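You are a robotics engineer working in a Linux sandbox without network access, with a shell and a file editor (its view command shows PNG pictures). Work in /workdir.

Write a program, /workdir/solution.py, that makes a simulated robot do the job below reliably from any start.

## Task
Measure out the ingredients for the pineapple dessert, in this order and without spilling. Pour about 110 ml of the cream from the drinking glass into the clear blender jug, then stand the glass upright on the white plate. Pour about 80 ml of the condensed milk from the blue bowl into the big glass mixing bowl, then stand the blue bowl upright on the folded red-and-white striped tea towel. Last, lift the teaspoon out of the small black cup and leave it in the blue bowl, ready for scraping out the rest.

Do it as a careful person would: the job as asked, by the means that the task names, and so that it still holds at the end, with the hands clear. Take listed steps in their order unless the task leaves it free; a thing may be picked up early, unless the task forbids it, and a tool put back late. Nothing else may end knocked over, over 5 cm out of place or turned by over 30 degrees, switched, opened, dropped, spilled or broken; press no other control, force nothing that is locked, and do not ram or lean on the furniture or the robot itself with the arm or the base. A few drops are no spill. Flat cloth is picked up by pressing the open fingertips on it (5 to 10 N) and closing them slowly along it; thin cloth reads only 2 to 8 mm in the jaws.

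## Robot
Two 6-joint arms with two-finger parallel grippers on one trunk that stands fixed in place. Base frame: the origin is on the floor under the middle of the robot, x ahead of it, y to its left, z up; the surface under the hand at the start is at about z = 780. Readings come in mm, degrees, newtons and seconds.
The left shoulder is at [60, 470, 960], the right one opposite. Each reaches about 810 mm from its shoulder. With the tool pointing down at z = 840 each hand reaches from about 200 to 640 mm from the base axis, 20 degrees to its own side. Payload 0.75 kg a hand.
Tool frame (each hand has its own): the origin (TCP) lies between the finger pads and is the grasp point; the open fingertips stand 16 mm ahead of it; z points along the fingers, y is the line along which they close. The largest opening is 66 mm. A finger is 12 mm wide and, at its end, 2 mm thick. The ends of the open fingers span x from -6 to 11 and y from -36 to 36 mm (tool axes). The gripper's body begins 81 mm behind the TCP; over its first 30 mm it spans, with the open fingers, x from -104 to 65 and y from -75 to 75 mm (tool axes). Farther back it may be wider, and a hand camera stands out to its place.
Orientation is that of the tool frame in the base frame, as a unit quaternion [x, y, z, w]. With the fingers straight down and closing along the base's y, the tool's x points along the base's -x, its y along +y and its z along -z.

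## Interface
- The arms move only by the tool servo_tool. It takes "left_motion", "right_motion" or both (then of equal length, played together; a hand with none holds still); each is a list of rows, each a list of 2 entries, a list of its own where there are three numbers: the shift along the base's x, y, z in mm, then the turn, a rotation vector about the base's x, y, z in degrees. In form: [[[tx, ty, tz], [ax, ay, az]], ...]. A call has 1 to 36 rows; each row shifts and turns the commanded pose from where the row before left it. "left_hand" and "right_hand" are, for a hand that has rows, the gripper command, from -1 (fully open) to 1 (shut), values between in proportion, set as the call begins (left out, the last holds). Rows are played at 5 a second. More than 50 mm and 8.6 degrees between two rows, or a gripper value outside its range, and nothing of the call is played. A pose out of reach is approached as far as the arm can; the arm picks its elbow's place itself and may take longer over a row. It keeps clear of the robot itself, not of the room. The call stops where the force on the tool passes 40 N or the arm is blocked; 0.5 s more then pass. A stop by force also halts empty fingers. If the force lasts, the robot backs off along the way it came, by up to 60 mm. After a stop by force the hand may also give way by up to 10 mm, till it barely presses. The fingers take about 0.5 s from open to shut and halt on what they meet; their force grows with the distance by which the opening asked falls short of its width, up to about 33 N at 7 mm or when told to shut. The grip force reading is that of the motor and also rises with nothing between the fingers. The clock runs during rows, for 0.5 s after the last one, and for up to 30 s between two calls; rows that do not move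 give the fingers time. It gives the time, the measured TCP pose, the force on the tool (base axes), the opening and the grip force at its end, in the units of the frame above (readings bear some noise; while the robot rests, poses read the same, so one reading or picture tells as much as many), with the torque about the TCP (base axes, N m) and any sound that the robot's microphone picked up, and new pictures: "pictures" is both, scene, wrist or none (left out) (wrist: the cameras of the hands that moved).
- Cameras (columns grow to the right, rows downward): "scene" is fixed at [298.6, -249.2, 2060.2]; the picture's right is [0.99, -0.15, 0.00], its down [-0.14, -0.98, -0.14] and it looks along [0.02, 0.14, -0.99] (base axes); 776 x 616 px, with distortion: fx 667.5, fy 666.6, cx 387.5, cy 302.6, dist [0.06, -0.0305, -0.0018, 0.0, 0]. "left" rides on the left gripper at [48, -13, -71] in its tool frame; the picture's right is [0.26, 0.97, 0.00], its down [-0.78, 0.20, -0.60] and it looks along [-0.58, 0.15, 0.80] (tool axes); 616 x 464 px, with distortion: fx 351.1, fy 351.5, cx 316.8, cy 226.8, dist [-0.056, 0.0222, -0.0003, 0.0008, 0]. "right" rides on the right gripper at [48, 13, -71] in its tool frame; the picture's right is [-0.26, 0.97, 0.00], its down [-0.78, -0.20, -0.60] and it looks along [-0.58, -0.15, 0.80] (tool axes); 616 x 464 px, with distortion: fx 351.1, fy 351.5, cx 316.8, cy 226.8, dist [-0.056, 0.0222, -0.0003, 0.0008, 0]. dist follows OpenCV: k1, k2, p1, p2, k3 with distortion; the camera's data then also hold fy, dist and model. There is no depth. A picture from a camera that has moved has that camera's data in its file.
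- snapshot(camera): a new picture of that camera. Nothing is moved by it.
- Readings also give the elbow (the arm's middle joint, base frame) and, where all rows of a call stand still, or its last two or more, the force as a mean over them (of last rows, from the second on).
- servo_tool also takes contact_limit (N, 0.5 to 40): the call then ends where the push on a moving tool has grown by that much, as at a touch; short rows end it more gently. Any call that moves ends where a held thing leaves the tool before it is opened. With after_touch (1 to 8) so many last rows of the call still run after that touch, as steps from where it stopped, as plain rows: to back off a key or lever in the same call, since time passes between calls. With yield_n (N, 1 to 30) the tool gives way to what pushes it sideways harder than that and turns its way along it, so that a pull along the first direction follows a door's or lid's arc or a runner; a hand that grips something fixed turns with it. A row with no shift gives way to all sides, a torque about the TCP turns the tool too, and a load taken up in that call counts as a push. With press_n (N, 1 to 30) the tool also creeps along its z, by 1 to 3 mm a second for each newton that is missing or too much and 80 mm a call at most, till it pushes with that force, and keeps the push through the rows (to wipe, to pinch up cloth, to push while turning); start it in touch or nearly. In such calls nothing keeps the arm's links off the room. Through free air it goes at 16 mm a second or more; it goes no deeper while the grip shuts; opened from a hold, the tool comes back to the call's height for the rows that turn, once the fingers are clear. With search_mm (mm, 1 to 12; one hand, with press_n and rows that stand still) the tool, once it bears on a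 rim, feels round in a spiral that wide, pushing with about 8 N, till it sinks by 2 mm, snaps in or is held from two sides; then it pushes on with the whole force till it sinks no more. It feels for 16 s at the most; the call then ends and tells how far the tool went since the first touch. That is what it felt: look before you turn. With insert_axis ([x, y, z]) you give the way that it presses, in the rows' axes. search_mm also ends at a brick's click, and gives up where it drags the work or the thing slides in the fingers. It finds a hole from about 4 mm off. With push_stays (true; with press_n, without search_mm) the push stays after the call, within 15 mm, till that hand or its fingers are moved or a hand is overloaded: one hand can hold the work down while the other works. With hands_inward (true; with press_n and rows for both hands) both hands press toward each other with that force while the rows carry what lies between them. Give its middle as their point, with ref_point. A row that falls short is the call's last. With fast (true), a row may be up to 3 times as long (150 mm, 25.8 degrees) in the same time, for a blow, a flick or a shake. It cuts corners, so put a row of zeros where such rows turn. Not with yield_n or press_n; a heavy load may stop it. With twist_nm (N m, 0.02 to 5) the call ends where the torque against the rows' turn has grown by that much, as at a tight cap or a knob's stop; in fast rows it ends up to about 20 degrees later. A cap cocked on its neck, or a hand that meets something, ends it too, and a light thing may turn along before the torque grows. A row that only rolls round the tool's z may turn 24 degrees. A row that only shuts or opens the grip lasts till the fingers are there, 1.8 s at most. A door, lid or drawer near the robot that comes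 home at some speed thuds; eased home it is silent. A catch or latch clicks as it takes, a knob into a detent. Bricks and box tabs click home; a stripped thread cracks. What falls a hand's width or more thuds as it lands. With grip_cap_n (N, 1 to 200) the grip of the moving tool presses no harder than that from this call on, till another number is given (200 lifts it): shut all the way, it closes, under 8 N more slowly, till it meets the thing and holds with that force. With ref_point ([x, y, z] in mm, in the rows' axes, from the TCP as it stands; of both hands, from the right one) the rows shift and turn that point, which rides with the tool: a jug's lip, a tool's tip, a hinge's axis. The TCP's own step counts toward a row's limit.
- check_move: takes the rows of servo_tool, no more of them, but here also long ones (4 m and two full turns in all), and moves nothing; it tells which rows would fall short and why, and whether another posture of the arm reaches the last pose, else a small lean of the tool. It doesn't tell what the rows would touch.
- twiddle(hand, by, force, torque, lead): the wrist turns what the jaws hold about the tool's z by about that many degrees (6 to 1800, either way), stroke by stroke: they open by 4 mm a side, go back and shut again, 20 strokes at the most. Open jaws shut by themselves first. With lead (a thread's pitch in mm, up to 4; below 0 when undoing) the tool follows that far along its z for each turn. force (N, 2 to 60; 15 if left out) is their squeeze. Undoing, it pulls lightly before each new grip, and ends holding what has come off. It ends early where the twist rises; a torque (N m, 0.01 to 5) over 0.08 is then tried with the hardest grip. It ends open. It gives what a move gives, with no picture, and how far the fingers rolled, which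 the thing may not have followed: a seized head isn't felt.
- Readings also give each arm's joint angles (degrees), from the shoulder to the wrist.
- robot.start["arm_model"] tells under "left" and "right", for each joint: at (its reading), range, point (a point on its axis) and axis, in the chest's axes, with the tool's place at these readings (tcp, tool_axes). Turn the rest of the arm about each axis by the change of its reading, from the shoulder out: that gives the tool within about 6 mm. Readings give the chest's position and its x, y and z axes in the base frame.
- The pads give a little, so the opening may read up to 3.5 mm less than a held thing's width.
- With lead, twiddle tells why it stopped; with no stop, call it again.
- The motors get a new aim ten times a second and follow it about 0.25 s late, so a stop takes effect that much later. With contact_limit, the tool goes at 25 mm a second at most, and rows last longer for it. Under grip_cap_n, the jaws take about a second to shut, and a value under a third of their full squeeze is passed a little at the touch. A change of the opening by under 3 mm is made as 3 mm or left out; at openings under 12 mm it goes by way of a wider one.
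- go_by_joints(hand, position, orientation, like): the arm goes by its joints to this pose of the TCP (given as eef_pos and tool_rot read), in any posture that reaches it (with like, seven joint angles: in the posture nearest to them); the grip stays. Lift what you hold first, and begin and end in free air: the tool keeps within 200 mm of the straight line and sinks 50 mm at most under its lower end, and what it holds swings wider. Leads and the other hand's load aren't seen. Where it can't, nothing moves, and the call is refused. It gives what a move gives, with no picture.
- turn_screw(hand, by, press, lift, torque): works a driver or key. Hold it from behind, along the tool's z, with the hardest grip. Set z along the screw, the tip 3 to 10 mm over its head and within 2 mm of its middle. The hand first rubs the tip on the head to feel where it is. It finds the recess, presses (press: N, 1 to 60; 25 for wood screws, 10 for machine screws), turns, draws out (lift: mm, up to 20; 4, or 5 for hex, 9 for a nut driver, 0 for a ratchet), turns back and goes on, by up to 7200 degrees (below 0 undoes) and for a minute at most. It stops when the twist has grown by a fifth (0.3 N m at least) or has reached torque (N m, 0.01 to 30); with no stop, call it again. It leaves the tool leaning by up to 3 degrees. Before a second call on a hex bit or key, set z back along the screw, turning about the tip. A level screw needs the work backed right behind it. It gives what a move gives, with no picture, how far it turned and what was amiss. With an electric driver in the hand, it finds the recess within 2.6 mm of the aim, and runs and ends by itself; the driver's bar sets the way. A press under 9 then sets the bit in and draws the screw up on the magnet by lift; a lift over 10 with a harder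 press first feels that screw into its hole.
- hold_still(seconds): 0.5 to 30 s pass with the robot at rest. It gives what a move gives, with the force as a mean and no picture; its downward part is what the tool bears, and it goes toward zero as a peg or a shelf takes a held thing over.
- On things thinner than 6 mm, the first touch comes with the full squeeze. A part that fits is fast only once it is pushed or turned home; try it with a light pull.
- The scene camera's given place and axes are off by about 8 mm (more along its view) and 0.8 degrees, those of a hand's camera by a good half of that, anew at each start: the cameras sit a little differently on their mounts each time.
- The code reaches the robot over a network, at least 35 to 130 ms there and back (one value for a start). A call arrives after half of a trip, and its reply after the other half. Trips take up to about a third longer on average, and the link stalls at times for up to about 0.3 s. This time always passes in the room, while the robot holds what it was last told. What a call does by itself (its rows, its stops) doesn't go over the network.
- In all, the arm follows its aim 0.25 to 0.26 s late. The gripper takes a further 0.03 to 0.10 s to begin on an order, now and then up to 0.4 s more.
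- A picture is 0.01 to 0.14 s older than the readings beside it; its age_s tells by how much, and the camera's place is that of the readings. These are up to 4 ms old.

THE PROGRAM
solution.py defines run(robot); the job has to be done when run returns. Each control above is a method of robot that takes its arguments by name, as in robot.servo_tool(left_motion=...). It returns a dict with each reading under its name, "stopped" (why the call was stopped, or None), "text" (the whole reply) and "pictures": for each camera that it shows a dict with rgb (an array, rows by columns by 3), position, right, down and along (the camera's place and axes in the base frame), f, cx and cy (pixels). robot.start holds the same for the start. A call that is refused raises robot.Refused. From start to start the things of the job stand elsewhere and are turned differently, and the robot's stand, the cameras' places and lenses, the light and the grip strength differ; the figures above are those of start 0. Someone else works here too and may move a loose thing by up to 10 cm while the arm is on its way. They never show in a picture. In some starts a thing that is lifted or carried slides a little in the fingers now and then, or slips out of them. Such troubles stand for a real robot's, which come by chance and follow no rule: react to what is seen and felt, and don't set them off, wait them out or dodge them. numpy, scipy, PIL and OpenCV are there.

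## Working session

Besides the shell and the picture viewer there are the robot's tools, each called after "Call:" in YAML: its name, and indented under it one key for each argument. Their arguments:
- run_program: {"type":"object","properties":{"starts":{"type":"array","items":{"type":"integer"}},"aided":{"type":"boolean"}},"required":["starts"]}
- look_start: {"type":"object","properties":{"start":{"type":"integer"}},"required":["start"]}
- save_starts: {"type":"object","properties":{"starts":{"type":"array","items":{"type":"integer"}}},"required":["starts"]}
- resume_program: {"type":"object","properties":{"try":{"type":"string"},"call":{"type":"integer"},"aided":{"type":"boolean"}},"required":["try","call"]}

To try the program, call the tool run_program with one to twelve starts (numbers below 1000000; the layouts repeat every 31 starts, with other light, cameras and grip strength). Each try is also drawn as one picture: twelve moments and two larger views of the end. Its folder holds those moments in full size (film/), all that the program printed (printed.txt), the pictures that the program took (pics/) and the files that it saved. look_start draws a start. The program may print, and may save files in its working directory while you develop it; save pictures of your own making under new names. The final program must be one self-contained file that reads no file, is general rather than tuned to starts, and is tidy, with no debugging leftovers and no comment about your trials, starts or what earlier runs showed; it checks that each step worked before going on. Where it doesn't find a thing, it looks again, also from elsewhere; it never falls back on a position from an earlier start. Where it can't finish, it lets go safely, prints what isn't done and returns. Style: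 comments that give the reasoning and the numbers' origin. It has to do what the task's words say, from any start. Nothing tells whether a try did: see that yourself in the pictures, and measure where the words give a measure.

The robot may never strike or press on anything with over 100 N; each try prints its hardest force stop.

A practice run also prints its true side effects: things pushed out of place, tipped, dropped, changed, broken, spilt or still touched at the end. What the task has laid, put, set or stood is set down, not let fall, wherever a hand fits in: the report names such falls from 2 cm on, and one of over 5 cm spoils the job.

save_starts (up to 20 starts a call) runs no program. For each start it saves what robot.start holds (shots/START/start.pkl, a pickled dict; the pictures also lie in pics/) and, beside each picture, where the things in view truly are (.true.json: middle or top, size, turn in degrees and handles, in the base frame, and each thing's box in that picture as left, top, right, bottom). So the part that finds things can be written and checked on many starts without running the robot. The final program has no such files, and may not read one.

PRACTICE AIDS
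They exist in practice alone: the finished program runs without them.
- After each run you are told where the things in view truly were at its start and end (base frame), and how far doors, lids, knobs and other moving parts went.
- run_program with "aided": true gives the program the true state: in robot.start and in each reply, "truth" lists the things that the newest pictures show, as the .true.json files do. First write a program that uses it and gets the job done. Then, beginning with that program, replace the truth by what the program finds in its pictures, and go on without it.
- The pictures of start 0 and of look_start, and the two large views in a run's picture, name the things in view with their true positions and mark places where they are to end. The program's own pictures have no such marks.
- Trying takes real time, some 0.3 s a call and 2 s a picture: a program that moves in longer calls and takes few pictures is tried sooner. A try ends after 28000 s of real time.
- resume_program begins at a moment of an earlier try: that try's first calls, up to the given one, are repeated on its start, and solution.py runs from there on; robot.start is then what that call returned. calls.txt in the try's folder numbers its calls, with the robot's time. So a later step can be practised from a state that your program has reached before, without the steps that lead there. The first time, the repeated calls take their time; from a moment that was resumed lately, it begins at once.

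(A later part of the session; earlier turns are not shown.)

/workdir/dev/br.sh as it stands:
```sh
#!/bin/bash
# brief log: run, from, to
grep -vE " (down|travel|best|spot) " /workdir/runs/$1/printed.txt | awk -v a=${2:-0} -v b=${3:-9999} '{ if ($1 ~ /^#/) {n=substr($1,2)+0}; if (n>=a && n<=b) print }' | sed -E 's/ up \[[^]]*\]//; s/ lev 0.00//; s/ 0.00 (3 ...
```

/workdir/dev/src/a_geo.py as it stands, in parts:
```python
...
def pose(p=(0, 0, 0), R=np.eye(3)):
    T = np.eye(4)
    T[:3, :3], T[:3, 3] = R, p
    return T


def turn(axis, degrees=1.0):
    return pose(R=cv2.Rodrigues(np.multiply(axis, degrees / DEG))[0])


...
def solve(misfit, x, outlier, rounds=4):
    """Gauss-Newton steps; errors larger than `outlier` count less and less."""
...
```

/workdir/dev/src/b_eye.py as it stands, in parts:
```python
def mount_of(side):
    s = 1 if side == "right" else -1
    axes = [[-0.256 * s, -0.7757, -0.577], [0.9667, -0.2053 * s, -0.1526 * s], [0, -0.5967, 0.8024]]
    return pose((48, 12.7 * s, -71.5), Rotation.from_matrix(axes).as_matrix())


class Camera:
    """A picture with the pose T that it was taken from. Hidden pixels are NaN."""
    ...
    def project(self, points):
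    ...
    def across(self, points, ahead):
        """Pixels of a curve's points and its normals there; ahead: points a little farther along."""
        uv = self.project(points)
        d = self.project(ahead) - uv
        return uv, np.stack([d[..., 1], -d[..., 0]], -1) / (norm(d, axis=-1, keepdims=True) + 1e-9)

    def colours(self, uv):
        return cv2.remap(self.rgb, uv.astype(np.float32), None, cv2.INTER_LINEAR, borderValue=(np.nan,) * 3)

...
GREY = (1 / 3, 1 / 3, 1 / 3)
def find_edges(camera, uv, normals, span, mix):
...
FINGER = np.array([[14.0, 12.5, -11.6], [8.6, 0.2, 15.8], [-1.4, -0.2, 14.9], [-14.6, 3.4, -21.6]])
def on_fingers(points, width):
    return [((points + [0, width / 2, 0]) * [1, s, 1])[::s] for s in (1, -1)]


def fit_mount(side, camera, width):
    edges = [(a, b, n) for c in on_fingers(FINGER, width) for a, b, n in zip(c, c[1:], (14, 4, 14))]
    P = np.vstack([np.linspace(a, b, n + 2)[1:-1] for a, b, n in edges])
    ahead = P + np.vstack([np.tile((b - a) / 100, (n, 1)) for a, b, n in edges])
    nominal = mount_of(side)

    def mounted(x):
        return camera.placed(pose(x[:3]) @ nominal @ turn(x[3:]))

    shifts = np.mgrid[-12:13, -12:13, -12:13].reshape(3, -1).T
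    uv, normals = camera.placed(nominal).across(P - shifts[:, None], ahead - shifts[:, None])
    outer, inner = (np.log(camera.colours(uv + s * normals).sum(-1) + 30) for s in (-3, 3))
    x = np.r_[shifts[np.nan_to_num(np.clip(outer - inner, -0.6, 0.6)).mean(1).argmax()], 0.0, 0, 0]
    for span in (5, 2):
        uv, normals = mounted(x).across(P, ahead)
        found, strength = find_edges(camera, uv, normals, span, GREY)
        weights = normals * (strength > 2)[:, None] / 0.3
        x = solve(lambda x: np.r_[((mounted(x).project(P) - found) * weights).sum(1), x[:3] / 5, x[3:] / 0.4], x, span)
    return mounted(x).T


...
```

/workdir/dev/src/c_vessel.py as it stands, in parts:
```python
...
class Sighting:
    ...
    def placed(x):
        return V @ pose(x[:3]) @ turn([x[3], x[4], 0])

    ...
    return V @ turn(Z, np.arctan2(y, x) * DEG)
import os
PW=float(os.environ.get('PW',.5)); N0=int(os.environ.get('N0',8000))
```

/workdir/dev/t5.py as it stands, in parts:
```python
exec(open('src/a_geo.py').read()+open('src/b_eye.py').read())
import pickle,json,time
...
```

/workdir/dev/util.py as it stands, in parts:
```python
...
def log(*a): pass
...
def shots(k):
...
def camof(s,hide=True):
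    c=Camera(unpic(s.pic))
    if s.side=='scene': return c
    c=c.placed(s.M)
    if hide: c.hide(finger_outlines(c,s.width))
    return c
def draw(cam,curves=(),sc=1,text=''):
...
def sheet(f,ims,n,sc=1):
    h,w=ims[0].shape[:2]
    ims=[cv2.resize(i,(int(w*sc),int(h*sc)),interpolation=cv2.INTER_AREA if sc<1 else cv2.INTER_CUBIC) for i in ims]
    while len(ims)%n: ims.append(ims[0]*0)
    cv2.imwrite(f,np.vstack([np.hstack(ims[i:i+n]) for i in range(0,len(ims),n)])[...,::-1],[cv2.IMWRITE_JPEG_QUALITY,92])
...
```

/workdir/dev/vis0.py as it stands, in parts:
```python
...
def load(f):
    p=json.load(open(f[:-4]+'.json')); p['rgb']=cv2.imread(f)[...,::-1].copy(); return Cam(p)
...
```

```bash
cd /workdir/dev; cat > mt3.py <<'E'
from util import *
ims=[]
for a in sys.argv[1:]:
    k,side=a.split(':'); side={'l':'left','r':'right'}[side]
    st=pickle.load(open(f'/workdir/shots/{k}/start.pkl','rb')); c=Camera(st['pictures'][side]); w=st[side+'_width']; c=c.placed(fit_mount(side,c,w))
    c.rgb=255*(c.rgb/255)**.6
    im=draw(c,[np.vstack([np.linspace(a,b,9) for a,b in zip(P,P[1:])]) for P in on_fingers(FINGER,w)],1.5,a)
    ims.append(im[330:])
sheet('s.jpg',ims,2,1)
E
python3 mt3.py 0:r 14:r 1:r 23:l 29:r 2:l 3:r 36:l
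```

```text
(no output)
```

View /workdir/dev/s.jpg

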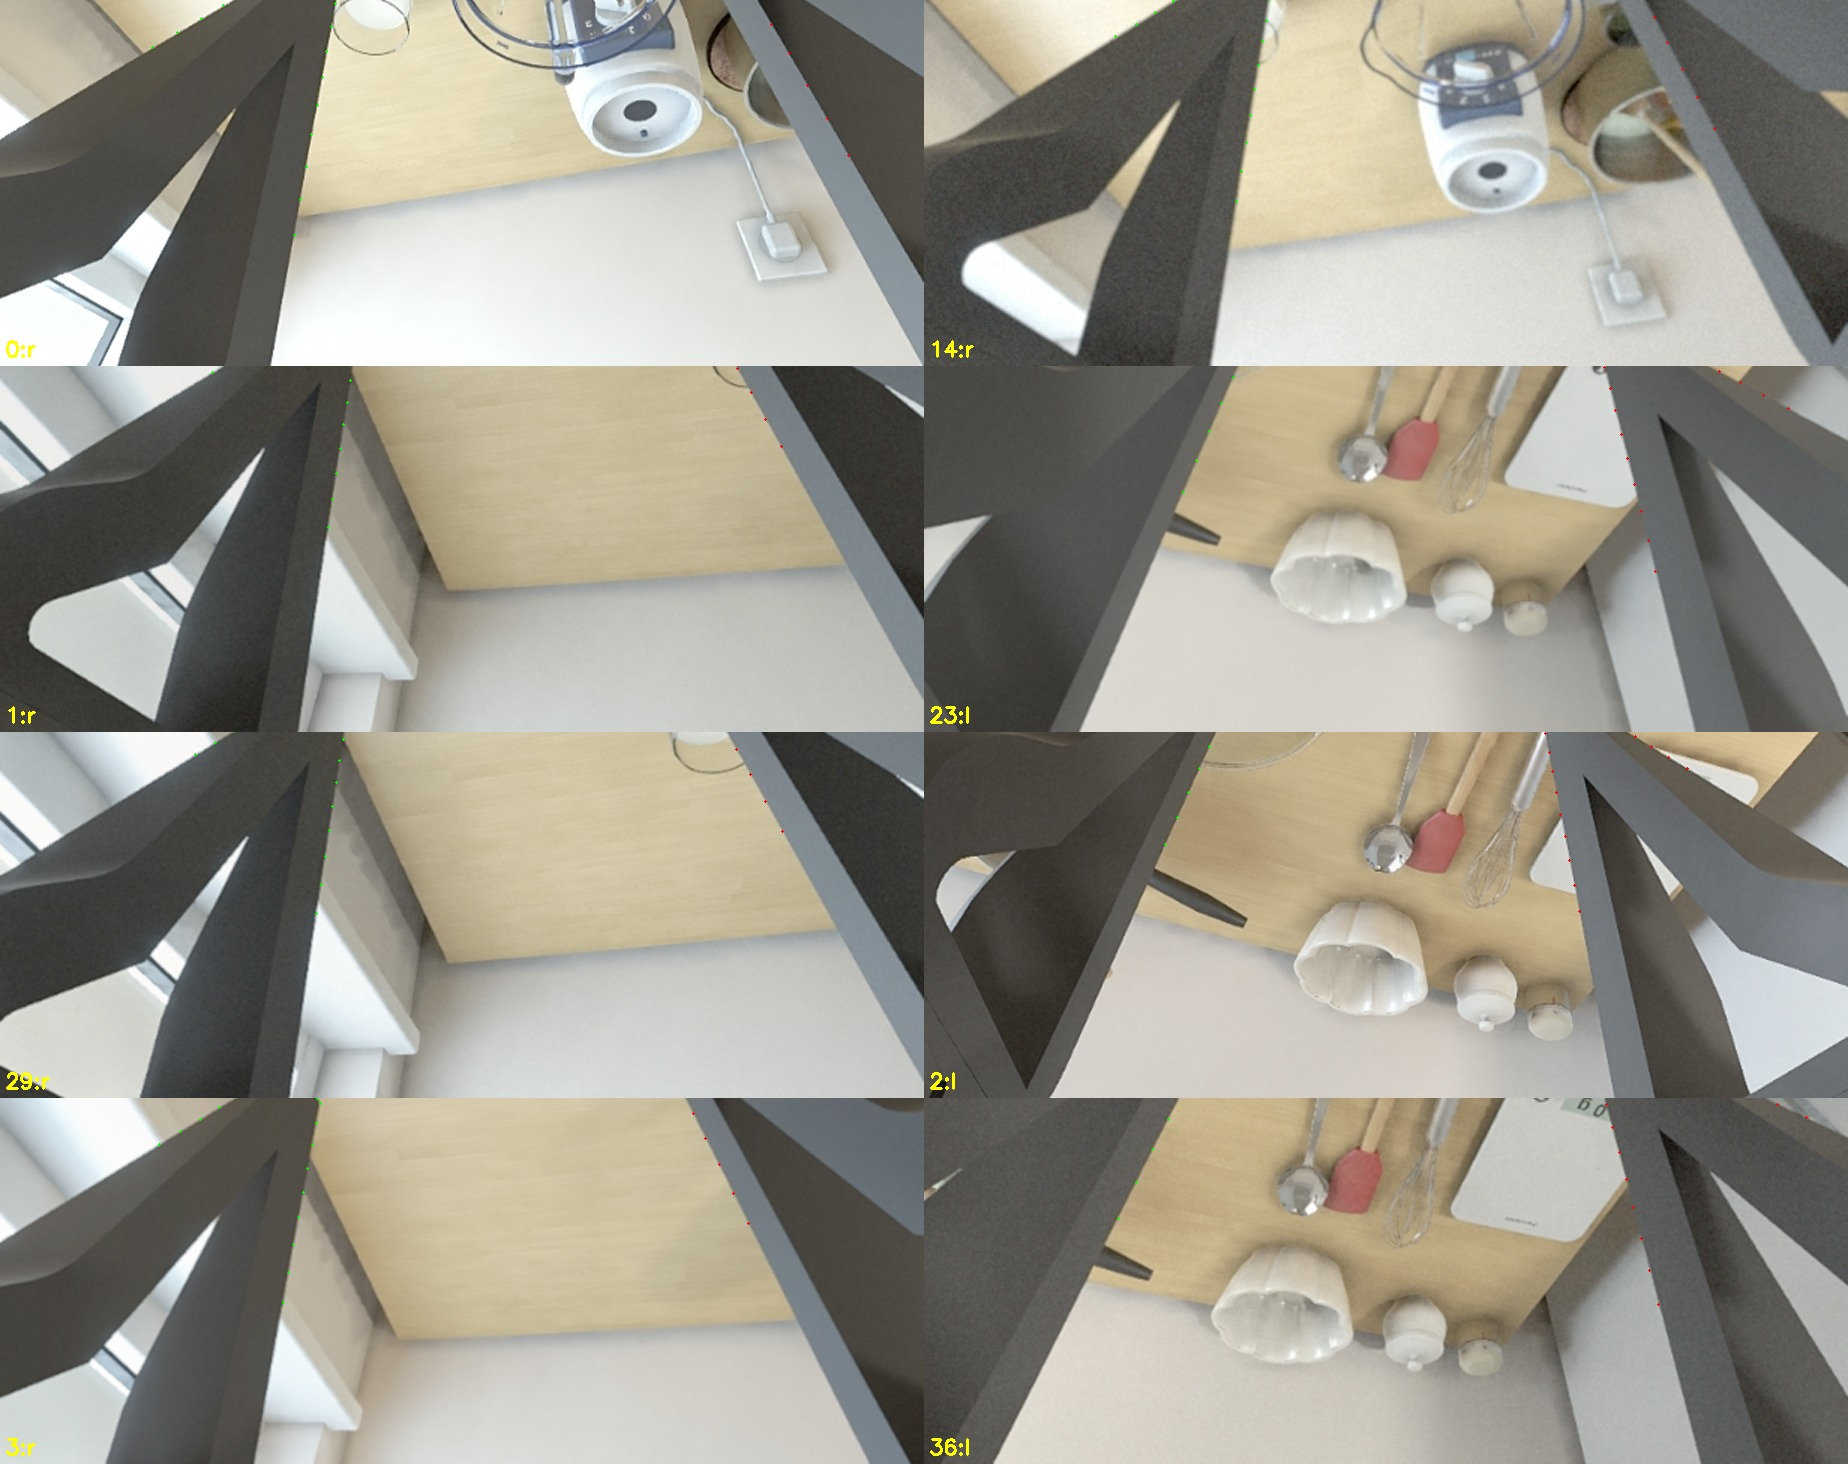

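```bash
cd /workdir/dev; cat > mt4.py <<'E'
from util import *
def fit2(side, camera, width, mix, full):
    edges = [(a, b, n) for c in on_fingers(FINGER, width) for a, b, n in zip(c, c[1:], (14, 4, 14))]
    P = np.vstack([np.linspace(a, b, n + 2)[1:-1] for a, b, n in edges])
    ahead = P + np.vstack([np.tile((b - a) / 100, (n, 1)) for a, b, n in edges])
    nominal = mount_of(side)
    def mounted(x):
        return camera.placed(pose(x[:3]) @ nominal @ turn(x[3:]))
    shifts = np.mgrid[-14:15, -14:15, -14:15].reshape(3, -1).T
    uv, normals = camera.placed(nominal).across(P - shifts[:, None], ahead - shifts[:, None])
    outer, inner = (camera.colours(uv + s * normals)@mix for s in (-3, 3))
    sc=np.nan_to_num(np.clip((outer - inner)/full, -1,1)).mean(1)
    x = np.r_[shifts[sc.argmax()], 0.0, 0, 0]
    far=norm((shifts-x[:3])*[1,1,.5],axis=1)>5
    for span in (5, 2):
        uv, normals = mounted(x).across(P, ahead)
        found, strength = find_edges(camera, uv, normals, span, GREY)
        weights = normals * (strength > 2)[:, None] / 0.3
        f=lambda x: np.r_[((mounted(x).project(P) - found) * weights).sum(1), x[:3] / 5, x[3:] / 0.4]
        x = solve(f, x, span)
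    return x, sc.max(), sc[far].max(), np.mean((np.abs(f(x)[:-6])<2)&(strength>2))
if __name__=='__main__':
  for k in range(40):
    st=pickle.load(open(f'/workdir/shots/{k}/start.pkl','rb')); o=[]
    for side in('left','right'):
        c=Camera(st['pictures'][side]); M=fit_mount(side,c,st[side+'_width'])
        x,a,b,g=fit2(side,c,st[side+'_width'],(1,0,-.7),25)
        o+=[x,'%.2f %.2f %.2f d %.1f |'%(a,b,g,norm(x[:3]-M[:3,3]+mount_of(side)[:3,3]))]
    print(k,*o)
E
python3 mt4.py
```

```text
0 [-0.1 -0.8 -6.9  0.1 -0.1  0.3] 0.97 0.64 0.89 d 0.0 | [ 0.2 -2.   1.8  0.2 -1.1  0. ] 0.80 0.63 0.83 d 10.8 |
1 [ 0.2 -0.3 -3.2  0.1  0.6 -0.3] 1.00 0.73 1.00 d 0.0 | [ 1.9 -5.4 -5.4 -0.4 -0.4  0.2] 0.93 0.69 1.00 d 0.0 |
2 [ 7.5 -4.2 -7.5 -0.1  0.6  0.4] 1.00 0.71 1.00 d 0.0 | [-1.5 -3.2  0.2  0.6 -0.1 -0.2] 0.95 0.64 0.98 d 0.0 |
3 [-0.9  0.5  4.6  0.5 -0.1 -0.1] 0.95 0.67 0.97 d 0.0 | [2.7 0.9 0.5 0.  0.  0.2] 0.96 0.65 0.98 d 0.0 |
4 [ 3.6 -3.4 -3.  -0.1  0.2  0.1] 0.95 0.74 0.97 d 0.0 | [ 0.2 -0.  -0.9 -0.3 -0.2  0.5] 0.95 0.66 0.97 d 0.0 |
5 [-5.9  2.3 -0.6  0.5 -0.1  0.2] 0.98 0.77 0.89 d 0.0 | [ 1.1  3.5 -2.7 -0.2 -0.6  0.1] 0.92 0.61 0.88 d 0.0 |
6 [ 0.3  3.5  7.   0.   0.1 -0.3] 0.99 0.69 0.97 d 0.0 | [-0.5  4.8 -0.2  0.4 -0.   0.5] 0.96 0.74 1.00 d 0.0 |
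7 [ 0.6  4.1  0.7 -0.1  0.2 -0.1] 0.99 0.62 0.94 d 0.0 | [-2.1 -0.7 -5.9 -0.1 -0.4  0.5] 0.94 0.65 0.95 d 0.0 |
8 [-5.6 -2.1  6.3 -0.2  0.  -0.2] 0.97 0.66 0.95 d 0.0 | [-0.9 -1.1  0.6  0.2 -0.2  0.2] 0.95 0.75 1.00 d 0.0 |
9 [ 3.6 -3.4 -1.1 -0.4  0.5  0.1] 0.93 0.68 1.00 d 0.0 | [-4.3 -1.8  2.9 -0.4 -0.4 -0.3] 0.79 0.67 0.83 d 0.0 |
10 [-1.1  3.6  2.5  0.2  0.5 -0. ] 1.00 0.63 0.97 d 0.0 | [-1.5  1.  -4.2 -0.2 -0.3  0.2] 0.94 0.68 1.00 d 0.0 |
11 [ 5.4 -1.3 -3.   0.5  0.8 -0.3] 1.00 0.74 0.98 d 0.0 | [ 0.5 -2.2  3.2  0.5  0.1  0.1] 0.95 0.64 0.94 d 0.0 |
12 [-1.   1.4  1.1 -0.4 -0.1 -0.5] 1.00 0.72 0.98 d 0.0 | [-3.9  0.7  3.1  0.1 -0.5  0. ] 0.93 0.67 0.94 d 0.0 |
13 [ 0.7 -2.3 -2.9 -0.   0.4 -0.2] 1.00 0.72 0.98 d 0.0 | [-5.4 -0.8  4.1  0.4 -0.2  0.1] 0.95 0.71 0.94 d 0.0 |
14 [ 3.3 -5.  -1.9  0.1  0.2 -0.1] 0.97 0.69 0.94 d 0.0 | [ 5.9  0.3 -6.7 -0.3 -1.   0.1] 0.83 0.63 0.86 d 11.2 |
15 [-4.4  2.8  5.8 -0.3  0.1  0.1] 1.00 0.64 1.00 d 0.0 | [ 7.2  3.8 -2.8 -0.2 -0.1 -0.1] 0.94 0.70 1.00 d 0.0 |
16 [ 2.3 -2.   1.3 -0.1  0.2  0.1] 0.90 0.61 0.94 d 0.0 | [-1.4 -3.5  0.7  0.   0.1 -0.1] 0.95 0.68 0.92 d 0.0 |
17 [ 4.1 -2.6 -1.6  0.2  0.3 -0.2] 0.98 0.69 0.95 d 0.0 | [ 7.5  1.8 -8.2 -0.  -0.1 -0. ] 0.93 0.69 1.00 d 0.0 |
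18 [ 1.4  3.8 -1.3 -0.2  0.6 -0.6] 1.00 0.70 1.00 d 0.0 | [-7.5 -2.1  8.2 -0.  -0.2 -0.7] 0.92 0.64 1.00 d 0.0 |
19 [ 3.9 -1.9 -6.9 -0.2  0.6  0. ] 1.00 0.73 1.00 d 0.0 | [ 0.3  2.1  2.3  0.4 -0.5  0.4] 0.96 0.73 1.00 d 0.0 |
20 [-3.7  0.6  5.9 -0.2  0.4  0.3] 0.99 0.66 0.97 d 0.0 | [-4.9 -0.7  0.9  0.2 -0.5  0.1] 0.92 0.70 0.98 d 0.0 |
21 [-0.3  2.9  1.7  0.1  0.6  0.2] 1.00 0.74 0.98 d 0.0 | [-1.7  2.1 -2.2  0.2 -0.1  0.3] 0.92 0.64 0.98 d 0.0 |
22 [-6.8  0.7  8.1 -0.1  0.3 -0. ] 0.99 0.57 0.98 d 0.0 | [ 1.4  4.3  5.7 -0.1 -0.2  0.2] 0.94 0.71 0.97 d 0.0 |
23 [-2.  -9.4  2.2  0.2  0.2 -0.2] 0.94 0.71 0.94 d 0.0 | [-4.  -3.3  0.3 -0.2 -0.4  0.2] 0.96 0.73 1.00 d 0.0 |
24 [ 1.8 -2.5 -0.1  0.2  0.2  0.3] 1.00 0.71 0.98 d 0.0 | [ 2.8  2.2 -2.4  0.1 -0.4  0.1] 0.94 0.67 0.98 d 0.0 |
25 [-1.7 -0.5 -1.6 -0.   0.2 -0.2] 1.00 0.73 1.00 d 0.0 | [-2.2 -0.2  9.4  0.  -0.1  0. ] 0.95 0.58 0.92 d 0.0 |
26 [ 4.4 -1.2 -1.1 -0.3  0.3 -0.5] 0.98 0.67 1.00 d 0.0 | [-3.6  3.1  1.   0.7 -0.1  0. ] 0.93 0.66 0.92 d 0.0 |
27 [-2.6  1.6  1.3 -0.1  0.4  0.1] 0.94 0.67 0.94 d 0.0 | [ 8.2 -0.6 -3.2 -0.2 -0.4  0.3] 0.95 0.65 0.98 d 0.0 |
28 [-3.1 -2.5 -2.7  0.3  0.3 -0.2] 0.93 0.68 0.91 d 0.0 | [-2.4 -2.2  2.5 -0.6 -0.6  0.4] 0.95 0.65 1.00 d 0.0 |
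29 [ 0.2  0.  -2.7  0.2 -0.   0.2] 1.00 0.68 0.98 d 0.0 | [ 2.  -5.3 -2.  -0.2  0.3  0.3] 0.93 0.67 0.97 d 0.0 |
30 [-4.1 -0.8  8.8  0.1  0.2  0. ] 0.92 0.65 0.91 d 0.0 | [-3.5  0.2 -1.1 -0.1 -0.4  0.3] 0.94 0.70 0.98 d 0.0 |
31 [ 3.8 -1.1 -7.8 -0.1 -0.  -0.2] 0.98 0.65 0.92 d 0.0 | [ 1.6 -0.2 -9.   0.  -0.3  0. ] 0.96 0.69 0.97 d 0.0 |
32 [ 9.  -0.6 -6.6 -0.3  0.4 -0.3] 0.97 0.67 0.98 d 0.0 | [ 4.   0.3 -8.6 -0.1 -0.1 -0.1] 0.93 0.71 0.98 d 0.0 |
33 [ 0.7  0.  -4.9 -0.   0.1 -0.1] 1.00 0.71 0.98 d 0.0 | [-1.8 -2.1  8.8 -0.3 -0.2  0.1] 0.95 0.61 1.00 d 0.0 |
34 [-4.7  4.5  1.5 -0.3  0.5 -0.4] 0.96 0.63 0.91 d 0.0 | [-6.4 -0.7  5.  -0.1 -0.4 -0. ] 0.95 0.66 0.97 d 0.0 |
35 [ 0.1 -1.2  2.6 -0.2  0.8  0.1] 0.94 0.71 0.92 d 0.0 | [-2.1  2.2  6.4 -0.1 -0.3 -0. ] 0.94 0.63 1.00 d 0.0 |
36 [-8.7 -3.2  7.3  0.6  0.2  0.4] 0.89 0.63 0.88 d 0.0 | [ 3.8 -2.4 -1.1  0.5  0.1  0.5] 0.96 0.76 0.98 d 0.0 |
37 [ 0.6  0.2 -7.4 -0.   0.3 -0.1] 1.00 0.70 0.98 d 0.0 | [ 1.6 -1.5  6.7  0.  -0.1 -0. ] 0.96 0.62 0.98 d 0.0 |
38 [ 4.8 -3.1 -0.3 -0.2  0.6 -0.2] 0.98 0.69 0.94 d 0.0 | [-5.4 -3.1  8.  -0.5 -0.4  0.4] 0.96 0.66 1.00 d 0.0 |
39 [-2.6  1.4  3.6 -0.3  0.1  0.3] 0.99 0.67 1.00 d 0.0 | [2.1 5.2 2.  0.2 0.1 0.7] 0.97 0.77 0.97 d 0.0 |
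```

```bash
cd /workdir/dev; cat > mt5.py <<'E'
from mt4 import *
for k in ('018_start0','018_start12','018_start7'):
    for side in ('right','left'):
        for s in [s for s in shots(k) if s.side==side and s.width>60][:5]:
            x,a,b,g=fit2(side,camof(s,False),s.width,(1,0,-.7),25)
            print(k,side,s.i,x,'%.2f %.2f %.2f'%(a,b,g))
E
python3 mt5.py
```

```text
018_start0 right 1 [ 0.2 -2.   1.8  0.2 -1.1  0. ] 0.80 0.63 0.83
018_start0 right 10 [ 0.1 -2.4  1.8  0.2 -0.9  0. ] 1.00 0.79 1.00
018_start0 right 12 [ 0.1 -2.5  1.8  0.3 -0.9  0. ] 1.00 0.68 1.00
018_start0 right 14 [ 0.1 -2.5  1.8  0.3 -0.9  0. ] 1.00 0.67 1.00
018_start0 right 84 [ 0.  -2.4  2.   0.2 -0.9 -0. ] 1.00 0.77 1.00
018_start0 left 1 [-0.1 -0.8 -6.9  0.1 -0.1  0.3] 0.97 0.64 0.89
018_start12 right 1 [-3.9  0.7  3.1  0.1 -0.5  0. ] 0.93 0.67 0.94
018_start12 right 9 [-3.9  0.5  3.2  0.1 -0.4  0.1] 0.94 0.67 1.00
018_start12 right 11 [-3.9  0.6  3.2  0.1 -0.5  0. ] 0.90 0.68 1.00
018_start12 right 13 [-3.8  0.5  3.2  0.1 -0.4  0. ] 0.93 0.68 1.00
018_start12 right 19 [-3.9  0.5  3.2  0.1 -0.4  0. ] 0.94 0.62 1.00
018_start12 left 1 [-1.   1.4  1.1 -0.4 -0.1 -0.5] 1.00 0.72 0.98
018_start12 left 142 [-1.   0.9  1.2 -0.4  0.1 -0.5] 0.92 0.69 0.75
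018_start12 left 144 [-1.   1.2  1.1 -0.4 -0.  -0.5] 0.87 0.70 0.84
018_start12 left 146 [-1.   1.2  1.2 -0.4 -0.  -0.5] 0.84 0.68 0.80
018_start12 left 245 [-0.8  1.   0.9 -0.5  0.1 -0.5] 0.73 0.64 0.70
018_start7 right 1 [-2.1 -0.7 -5.9 -0.1 -0.4  0.5] 0.94 0.65 0.95
018_start7 right 9 [-2.3 -0.9 -6.   0.2 -0.3  0.5] 1.00 0.74 1.00
018_start7 right 13 [-2.3 -1.  -6.   0.2 -0.3  0.5] 1.00 0.79 1.00
018_start7 right 15 [-2.3 -1.  -6.   0.2 -0.3  0.5] 1.00 0.80 1.00
018_start7 right 21 [-2.3 -0.9 -6.   0.2 -0.4  0.5] 1.00 0.73 1.00
018_start7 left 1 [ 0.6  4.1  0.7 -0.1  0.2 -0.1] 0.99 0.62 0.94
018_start7 left 139 [ 0.6  3.8  0.7 -0.1  0.4 -0.1] 0.97 0.64 0.84
018_start7 left 141 [ 0.5  3.7  0.7 -0.1  0.5 -0.1] 0.97 0.67 0.91
018_start7 left 144 [ 0.5  3.6  0.8 -0.1  0.5 -0.1] 0.97 0.64 0.89
018_start7 left 217 [ 0.6  3.9  0.7 -0.1  0.3 -0.1] 0.98 0.63 0.84
```

```bash
cd /workdir/dev; python3 - <<'E'
import re
p='src/b_eye.py'; s=open(p).read()
s=s.replace("shifts = np.mgrid[-12:13, -12:13, -12:13].reshape(3, -1).T","shifts = np.mgrid[-14:15, -14:15, -14:15].reshape(3, -1).T")
s=s.replace("""    outer, inner = (np.log(camera.colours(uv + s * normals).sum(-1) + 30) for s in (-3, 3))
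    x = np.r_[shifts[np.nan_to_num(np.clip(outer - inner, -0.6, 0.6)).mean(1).argmax()], 0.0, 0, 0]
""","""    # The fingers are black or, facing the window, blue-grey: red less 0.7 blue is near 0 for both.
    outer, inner = (camera.colours(uv + s * normals) @ (1, 0, -0.7) for s in (-3, 3))
    x = np.r_[shifts[np.nan_to_num(np.clip(outer - inner, -25, 25)).mean(1).argmax()], 0.0, 0, 0]
""")
open(p,'w').write(s)
p='src/c_vessel.py'; s=open(p).read()
s=s.replace("import os\nPW=float(os.environ.get('PW',.5)); N0=int(os.environ.get('N0',8000))\n","").replace("(N0, 7)","(8000, 7)").replace(") * PW",") / 2")
open(p,'w').write(s)
E
cat hs.py; python3 hs.py 018_start7 018_start1 018_start3 018_start12 2>&1 | cut -c1-170
```

```text
# hold history
from util import *
for k in sys.argv[1:]:
  for d in sorted(glob.glob(f'/workdir/runs/{k}*')):
    LOG,NOTES=pickle.load(open(d+'/log.pkl','rb')); print('==',d.split('/')[-1]); N={}
    for n in NOTES: N.setdefault(n[0],[]).append(n[1:])
    side='right'
    for i,e in enumerate(LOG):
        r=e['reply']
        if 'shut_on' in e['where']:
            side='left' if 'left_motion' in e['kw'] else 'right'; print('#%d'%(i+1),'shut',side,'w',r[side+'_width'],'N',r[side+'_gripper_force'])
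        if r.get('stopped'): print('#%d'%(i+1),e['where'][-40:],r['stopped'][:70],np.array(r[side+'_eef_pos']))
        for n,a in N.get(i+1,[]):
            if n=='held':
                s=a[0]; z=s['V'][:3,2]; print('   #%d %-22s z %5.1f pitch %4.1f side %4.1f lev %.1f sh %.2f %.2f ov %.0f'%(i+1,e['where'].replace('look<check_hold<','')[:22],s['V'][2,3],np.arctan2(z[0],-z[2])*DEG,np.arcsin(z[1])*DEG,s['level'],s['rim_share'],s['pool_share'],a[2]))
            if n=='stage': print('        tilt %.1f poured %.0f short %.0f lead %.1f'%(a[0],a[2],a[4],a[6]))
            if n=='RESULT': print('        RESULT %.0f %.0f'%(a[1],a[2]))
== 018_start7
#40 shut right w 7.5 N 33.0
   #44 pick                   z  -8.3 pitch 31.0 side  3.2 lev 43.5 sh 0.30 0.42 ov 25
   #59 pour                   z  -1.6 pitch 19.4 side  4.2 lev 42.9 sh 0.19 0.39 ov 20
   #74 pour                   z   5.1 pitch 17.8 side  4.2 lev 58.1 sh 0.17 0.38 ov 14
        tilt 67.1 poured 60 short 50 lead -7.4
   #92 pour                   z   5.9 pitch 16.6 side  3.1 lev 68.5 sh 0.09 0.40 ov 12
   #96 pour                   z   2.6 pitch  3.7 side 10.0 lev 46.0 sh 0.13 0.00 ov 20
   #99 pour                   z   0.1 pitch 16.8 side  3.7 lev 74.2 sh 0.16 0.38 ov 19
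        tilt 77.0 poured 59 short -9 lead -4.2
   #108 set_down<stand         z   1.4 pitch 10.5 side  3.4 lev 73.7 sh 0.19 0.37 ov 17
        RESULT 119 123
#156 shut left w 3.4 N 32.9
   #160 pick                   z  10.8 pitch 35.9 side 18.4 lev 23.2 sh 0.44 0.42 ov 21
   #167 pour                   z  16.4 pitch 29.4 side 19.9 lev 22.4 sh 0.36 0.42 ov 18
   #178 pour                   z  16.1 pitch 29.3 side 19.9 lev 25.2 sh 0.36 0.42 ov 19
        tilt 25.5 poured 25 short 55 lead -2.2
   #189 pour                   z  20.7 pitch 26.3 side 20.7 lev 27.7 sh 0.34 0.42 ov 15
        tilt 29.7 poured 22 short 33 lead -4.2
   #193 set_down<recover       z  20.5 pitch 26.3 side 21.1 lev 28.1 sh 0.33 0.43 ov 16
        RESULT 47 50
#232 shut left w 4.5 N 32.7
   #236 pick                   z  10.3 pitch 34.6 side 19.5 lev 28.1 sh 0.42 0.41 ov 22
#240 play<follow<reach<carry<carry<hover<pour stopped in row 9 (left hand): the held thing left the tool; the comman [441.3 270.3 974. ]
== 018_start1
#24 shut right w 7.0 N 23.0
   #28 pick                   z  -4.4 pitch 31.8 side  3.8 lev 41.8 sh 0.34 0.38 ov 22
   #35 pour                   z  -4.4 pitch 31.4 side  3.9 lev 42.7 sh 0.33 0.42 ov 22
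   #50 pour                   z  -4.2 pitch 30.8 side  3.7 lev 61.0 sh 0.31 0.34 ov 22
        tilt 66.8 poured 72 short 38 lead -5.0
   #65 pour                   z  -1.4 pitch 28.5 side  3.5 lev 72.5 sh 0.29 0.31 ov 19
        tilt 74.2 poured 42 short -4 lead -3.0
   #72 set_down<stand         z   0.4 pitch 26.9 side  4.0 lev 69.3 sh 0.27 0.37 ov 18
        RESULT 114 116
#125 shut left w 4.3 N 22.7
   #129 pick                   z  12.7 pitch 34.5 side 20.7 lev 23.0 sh 0.40 0.38 ov 21
   #137 pour                   z  12.7 pitch 34.3 side 21.5 lev 23.3 sh 0.38 0.38 ov 21
   #148 pour                   z  13.1 pitch 34.0 side 21.7 lev 24.6 sh 0.38 0.38 ov 21
        tilt 25.7 poured 19 short 61 lead -2.9
   #160 pour                   z  13.1 pitch 33.9 side 21.0 lev 28.0 sh 0.39 0.38 ov 21
        tilt 31.2 poured 30 short 31 lead -5.4
   #173 pour                   z  13.4 pitch 33.8 side 20.0 lev 32.5 sh 0.40 0.38 ov 20
        tilt 34.2 poured 38 short -7 lead -4.3
   #187 set_down<stand         z  12.7 pitch 33.7 side 20.4 lev 32.0 sh 0.40 0.38 ov 21
        RESULT 87 83
#226 shut left w 7.5 N 23.2
== 018_start12
#35 shut right w 7.4 N 27.3
   #39 pick                   z  -6.3 pitch 30.0 side  2.9 lev 29.6 sh 0.26 0.50 ov 23
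   #52 pour                   z  -6.3 pitch 30.6 side  3.0 lev 29.4 sh 0.24 0.49 ov 23
   #64 pour                   z -10.9 pitch 40.7 side 29.9 lev 26.6 sh 0.09 0.12 ov 38
   #67 pour                   z  -5.3 pitch 26.5 side  3.4 lev 45.8 sh 0.17 0.43 ov 23
        tilt 56.6 poured 63 short 47 lead -5.2
   #83 pour                   z  -3.3 pitch 36.8 side 23.8 lev 60.9 sh 0.17 0.15 ov 31
   #87 pour                   z  -4.4 pitch 22.0 side  3.5 lev 50.4 sh 0.16 0.37 ov 23
        tilt 63.8 poured 18 short 29 lead -9.0
   #99 pour                   z   7.9 pitch  7.4 side  2.3 lev 37.9 sh 0.26 0.00 ov 8
   #103 pour                   z  -5.1 pitch 20.6 side -0.2 lev 60.2 sh 0.14 0.35 ov 22
        tilt 68.4 poured 37 short -8 lead -7.3
   #112 set_down<stand         z  -4.9 pitch 20.3 side  0.1 lev 60.1 sh 0.15 0.53 ov 22
        RESULT 118 122
#156 shut left w 5.3 N 26.7
   #160 pick                   z   9.9 pitch 35.1 side 19.8 lev 23.1 sh 0.41 0.40 ov 23
   #168 pour                   z   9.4 pitch 35.0 side 20.2 lev 23.0 sh 0.40 0.40 ov 23
   #180 pour                   z   9.4 pitch 34.7 side 19.8 lev 26.6 sh 0.41 0.39 ov 23
        tilt 25.6 poured 36 short 44 lead -1.1
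   #193 pour                   z   9.5 pitch 34.6 side 19.5 lev 29.1 sh 0.38 0.40 ov 23
        tilt 29.1 poured 22 short 22 lead -2.3
   #204 pour                   z   9.6 pitch 34.5 side 19.5 lev 30.2 sh 0.38 0.39 ov 23
        tilt 30.9 poured 9 short 13 lead -3.2
   #216 pour                   z   9.7 pitch 34.3 side 19.5 lev 32.1 sh 0.38 0.38 ov 23
        tilt 32.0 poured 16 short -3 lead -2.5
   #229 set_down<stand         z  10.1 pitch 34.1 side 19.4 lev 32.1 sh 0.37 0.38 ov 22
        RESULT 83 81
#277 shut left w 7.2 N 26.7
== 018_start16
#30 shut right w 7.3 N 33.0
   #34 pick                   z  -8.1 pitch 27.4 side  2.6 lev 33.1 sh 0.25 0.55 ov 25
   #49 pour                   z  -6.1 pitch 27.8 side  5.4 lev 24.5 sh 0.21 0.00 ov 25
   #52 pour                   z  -6.2 pitch 24.5 side  4.2 lev 30.2 sh 0.17 0.27 ov 24
   #55 pour                   z  -6.2 pitch 25.3 side  5.0 lev 29.2 sh 0.18 0.29 ov 25
   #67 pour                   z  11.0 pitch  8.7 side -3.2 lev 23.1 sh 0.28 0.00 ov 2
   #70 pour                   z  -6.1 pitch 29.8 side  7.4 lev 25.9 sh 0.17 0.22 ov 26
   #73 pour                   z  -5.5 pitch 27.8 side  8.3 lev 28.3 sh 0.17 0.22 ov 26
   #84 set_down<recover       z  -3.4 pitch 17.6 side  3.0 lev 44.1 sh 0.15 0.26 ov 22
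   #90 set_down<recover       z  -3.2 pitch 17.6 side  3.1 lev 44.3 sh 0.14 0.24 ov 22
   #96 set_down<recover       z  -3.1 pitch 17.7 side  3.3 lev 44.1 sh 0.15 0.24 ov 22
        RESULT 0 55
        RESULT 55 55
        RESULT 55 56
        RESULT 56 56
        RESULT 56 55
        RESULT 55 55
        RESULT 55 55
== 018_start3
#21 shut right w 7.5 N 33.3
   #25 pick                   z   4.1 pitch 38.5 side  2.9 lev 37.7 sh 0.50 0.16 ov 13
   #28 pick                   z   4.1 pitch 38.6 side  3.4 lev 38.8 sh 0.53 0.41 ov 13
   #35 pour                   z   3.9 pitch 38.1 side  4.4 lev 39.0 sh 0.43 0.47 ov 14
   #48 pour                   z   8.3 pitch 39.4 side  4.9 lev 51.6 sh 0.38 0.45 ov 10
        tilt 63.1 poured 52 short 58 lead -7.9
   #53 set_down<recover       z   8.7 pitch 39.7 side  4.6 lev 51.2 sh 0.58 0.41 ov 9
        RESULT 52 47
#89 shut right w 7.5 N 32.4
   #93 pick                   z  -7.3 pitch 33.0 side  4.2 lev 50.2 sh 0.42 0.43 ov 24
   #100 pour                   z  -6.2 pitch 30.0 side  3.1 lev 51.5 sh 0.38 0.46 ov 23
   #114 pour                   z  -6.4 pitch 29.9 side  2.5 lev 66.1 sh 0.38 0.45 ov 23
        tilt 71.2 poured 60 short 3 lead -5.5
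   #121 set_down<stand         z  -5.1 pitch 26.2 side  3.3 lev 63.1 sh 0.41 0.41 ov 23
        RESULT 107 103
#165 shut left w 5.1 N 33.0
   #169 pick                   z   9.4 pitch 34.9 side 19.7 lev 23.1 sh 0.29 0.40 ov 23
   #176 pour                   z  10.2 pitch 32.9 side 20.9 lev 22.9 sh 0.34 0.40 ov 24
   #187 pour                   z  10.2 pitch 32.9 side 20.0 lev 25.5 sh 0.27 0.41 ov 23
        tilt 25.5 poured 29 short 51 lead -2.0
   #198 pour                   z  12.8 pitch 29.2 side 19.3 lev 28.0 sh 0.14 0.42 ov 22
        tilt 29.7 poured 22 short 29 lead -3.8
   #211 pour                   z  14.9 pitch 27.7 side 17.9 lev 31.5 sh 0.10 0.45 ov 20
   #214 pour                   z  14.9 pitch 27.7 side 17.7 lev 31.4 sh 0.08 0.46 ov 19
   #217 pour                   z  14.4 pitch 28.0 side 17.7 lev 31.6 sh 0.08 0.46 ov 20
   #221 set_down<recover       z  17.8 pitch 25.1 side 18.4 lev 31.4 sh 0.10 0.45 ov 17
   #226 set_down<recover       z  17.5 pitch 25.1 side 18.6 lev 31.4 sh 0.12 0.45 ov 18
        RESULT 51 77
#270 shut left w 4.5 N 33.0
   #274 pick                   z  12.9 pitch 34.7 side 19.3 lev 31.1 sh 0.42 0.41 ov 20
   #287 set_down<stand         z  12.9 pitch 34.6 side 19.8 lev 31.1 sh 0.41 0.40 ov 20
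        RESULT 77 76
#329 shut left w 7.5 N 33.0
== 018_start12
#35 shut right w 7.4 N 27.3
   #39 pick                   z  -6.3 pitch 30.0 side  2.9 lev 29.6 sh 0.26 0.50 ov 23
   #52 pour                   z  -6.3 pitch 30.6 side  3.0 lev 29.4 sh 0.24 0.49 ov 23
   #64 pour                   z -10.9 pitch 40.7 side 29.9 lev 26.6 sh 0.09 0.12 ov 38
   #67 pour                   z  -5.3 pitch 26.5 side  3.4 lev 45.8 sh 0.17 0.43 ov 23
        tilt 56.6 poured 63 short 47 lead -5.2
   #83 pour                   z  -3.3 pitch 36.8 side 23.8 lev 60.9 sh 0.17 0.15 ov 31
   #87 pour                   z  -4.4 pitch 22.0 side  3.5 lev 50.4 sh 0.16 0.37 ov 23
        tilt 63.8 poured 18 short 29 lead -9.0
   #99 pour                   z   7.9 pitch  7.4 side  2.3 lev 37.9 sh 0.26 0.00 ov 8
   #103 pour                   z  -5.1 pitch 20.6 side -0.2 lev 60.2 sh 0.14 0.35 ov 22
        tilt 68.4 poured 37 short -8 lead -7.3
   #112 set_down<stand         z  -4.9 pitch 20.3 side  0.1 lev 60.1 sh 0.15 0.53 ov 22
        RESULT 118 122
#156 shut left w 5.3 N 26.7
   #160 pick                   z   9.9 pitch 35.1 side 19.8 lev 23.1 sh 0.41 0.40 ov 23
   #168 pour                   z   9.4 pitch 35.0 side 20.2 lev 23.0 sh 0.40 0.40 ov 23
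   #180 pour                   z   9.4 pitch 34.7 side 19.8 lev 26.6 sh 0.41 0.39 ov 23
        tilt 25.6 poured 36 short 44 lead -1.1
   #193 pour                   z   9.5 pitch 34.6 side 19.5 lev 29.1 sh 0.38 0.40 ov 23
        tilt 29.1 poured 22 short 22 lead -2.3
   #204 pour                   z   9.6 pitch 34.5 side 19.5 lev 30.2 sh 0.38 0.39 ov 23
        tilt 30.9 poured 9 short 13 lead -3.2
   #216 pour                   z   9.7 pitch 34.3 side 19.5 lev 32.1 sh 0.38 0.38 ov 23
        tilt 32.0 poured 16 short -3 lead -2.5
   #229 set_down<stand         z  10.1 pitch 34.1 side 19.4 lev 32.1 sh 0.37 0.38 ov 22
        RESULT 83 81
#277 shut left w 7.2 N 26.7
```

```bash
cd /workdir/dev; ls /workdir/runs/018_start7 /workdir/runs/018_start7/film; cat tr.py; python3 tr.py 018_start7 left 228-243 | cut -c1-190; ./br.sh 018_start7 226 250
```

```text
/workdir/runs/018_start7:
calls.txt
film
film.png
log.pkl
pics
printed.txt
solution.py

/workdir/runs/018_start7/film:
00_0s.png
01_68s.png
02_110s.png
03_260s.png
04_420s.png
05_589s.png
06_707s.png
07_770s.png
08_857s.png
09_958s.png
10_983s.png
11_1032s.png
from util import *
LOG,NOTES=pickle.load(open(rundir(sys.argv[1])+'/log.pkl','rb')); side=sys.argv[2]; a,b=map(int,sys.argv[3].split('-'))
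aim=None
for i,e in enumerate(LOG):
    r=e['reply']
    if 'time_s' not in r: continue
    T=pose(r[side+'_eef_pos'],Rotation.from_quat(r[side+'_tool_rot']).as_matrix())
    if aim is None: aim=T
    for sh,ro in e['kw'].get(side+'_motion',[]): aim=stepped(aim,np.array(sh),np.array(ro))
    if r.get('stopped'): aim=T
    if a<=i+1<=b: print(i+1,'%.1f'%r['time_s'],e['where'][:22].ljust(22),T[:3,3],'aim-',*step_between(T,aim),'F',np.array(r[side+'_ft_force']),'w',r[side+'_width'],r[side+'_gripper_force'],'STOP'*bool(r.get('stopped')))
229 612.9 play<follow<reach<clos [423.4 165.  830.4] aim- [ 5.6 -3.7 -0.1] [-0.3 -1.1  0.2] F [-8.1  9.   4.9] w 32.5 0.1 
230 614.1 play<follow<reach<clos [424.9 164.  826.9] aim- [ 4.2 -3.4  0.6] [-0.1 -1.1  0.2] F [-8.2  9.9  3.3] w 32.5 0.1 
232 616.5 play<shut_on<pick      [425.1 163.3 827. ] aim- [ 4.  -2.7  0.5] [-0.2 -1.2  0.4] F [-7.   8.5  3.1] w 4.5 32.7 
233 618.6 play<follow<reach<brin [420.2 168.9 839.9] aim- [ 7.  -7.4 22.8] [-2.3 -2.8  0.4] F [  3.1  -1.  -13. ] w 4.5 33.3 
234 620.4 play<follow<reach<brin [422.7 164.8 861.5] aim- [ 7.4 -7.9 23.5] [-2.7 -2.9  0.4] F [  1.3   0.2 -12.9] w 4.5 33.0 
235 625.9 wait<check_hold<pick   [423.2 163.5 863.5] aim- [ 6.9 -6.6 21.5] [-2.5 -2.8  0.4] F [  3.4  -2.1 -11.5] w 4.5 33.3 
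237 627.5 play<follow<reach<brin [422.7 160.3 871.9] aim- [ 7.2 -2.4 19.2] [-2.2 -2.4  0.1] F [  8.3 -15.6 -10.1] w 4.5 33.5 
239 630.9 play<follow<reach<carr [424.1 200.3 962.2] aim- [ 5.8 -2.4 21.2] [-2.4 -2.8  0.3] F [  1.2  -1.  -13. ] w 4.5 32.9 
240 633.6 play<follow<reach<carr [441.3 270.3 974. ] aim- [0. 0. 0.] [-0. -0. -0.] F [-2.3  3.2 -1.7] w 0.0 25.6 STOP
241 634.9 play<release<withdraw< [441.4 270.2 974.1] aim- [-0.1  0.1 -0.1] [-0. -0. -0.] F [-2.3  3.  -1.3] w 19.9 0.0 
242 636.3 play<release<withdraw< [441.5 270.1 974.3] aim- [-0.2  0.2 -0.3] [ 0.  0. -0.] F [-1.3  2.6 -1.6] w 33.0 0.1 
243 639.2 play<follow<reach<with [ 442.5  268.7 1033.3] aim- [-1.2  1.6 10.7] [-0.9 -1.   0.1] F [ 0.8 -1.  -7.4] w 33.0 0.1 
#228 standing p [-22. 60.7 30.1] ax [31.1 18.9 -44.2] share 0.46
#228 miss 30 1.82 [461.8 118.7 839.8]
#231 standing p [-5.8 58.9 6.2] ax [30.8 19.1 -44.4] share 0.44
#231 miss 0 1.81 [461.4 118.6 839.4]
#236 held p [-4. 59.6 10.3] ax [30.7 19.1 -44.5] lev 28.10 share 0.42 0.41 170.31 22.18
#238 carry [[0. 40. 0.] 0 0] 25.49
#240 STOPPED stopped in row 9 (left hand): the held thing left the tool; the commanded pose is now the measured one
Trying again: the load slipped out of the left hand.
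#249 standing p [-85.2 -8.6 189.2] ax [30.8 21.1 -43.4] share 0.29
```

```bash
cd /workdir/dev; cat > sl.py <<'E'
from util import *
for d in sorted(glob.glob('/workdir/runs/0*')):
    try: LOG=pickle.load(open(d+'/log.pkl','rb'))
    except Exception: continue
    if isinstance(LOG,tuple): LOG=LOG[0]
    o=[]
    for i,e in enumerate(LOG):
        r=e['reply']
        if 'shut_on' in e.get('where',''): o.append('pick')
        if 'left the tool' in (r.get('stopped') or ''):
            side='left' if 'left hand' in r['stopped'] else 'right'
            o.append('DROP#%d %s z%.0f %s'%(i+1,side,r[side+'_eef_pos'][2],e.get('where','')[-22:]))
    print(d.split('/')[-1],o)
E
python3 sl.py
```

```text
Traceback (most recent call last):
  File "/workdir/dev/sl.py", line 8, in <module>
    r=e['reply']
      ~^^^^^^^^^
KeyError: 'reply'
```

```bash
cd /workdir/dev; sed -i "s/r=e\['reply'\]/r=e.get('reply',{})/" sl.py; python3 sl.py 2>&1 | cut -c1-220
```

```text
005_start1 []
006_start1 []
007_start1 []
008_start1 []
009_start1 []
009_start2 []
010_start3 []
011_start3 []
012_start3 []
013_start3 []
014_start3 ['DROP#28 right z964 carry<pour<measure_out']
014_start4 []
016_start1 ['pick']
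016_start3 ['pick']
016_start8 ['pick']
017_start0 ['pick', 'pick', 'pick', 'pick', 'pick', 'pick', 'pick', 'pick', 'pick', 'pick', 'pick', 'pick']
017_start1 ['pick']
017_start12 ['pick', 'pick']
017_start16 ['pick']
017_start3 ['pick', 'pick', 'pick', 'pick', 'pick']
017_start7 []
018_start0 ['pick', 'pick', 'pick', 'pick', 'pick', 'pick', 'pick', 'pick']
018_start1 ['pick', 'pick', 'pick']
018_start12 ['pick', 'pick', 'pick']
018_start16 ['pick']
018_start3 ['pick', 'pick', 'pick', 'pick', 'pick']
018_start7 ['pick', 'pick', 'pick', 'DROP#240 left z974 carry<carry<hover<pour']
```

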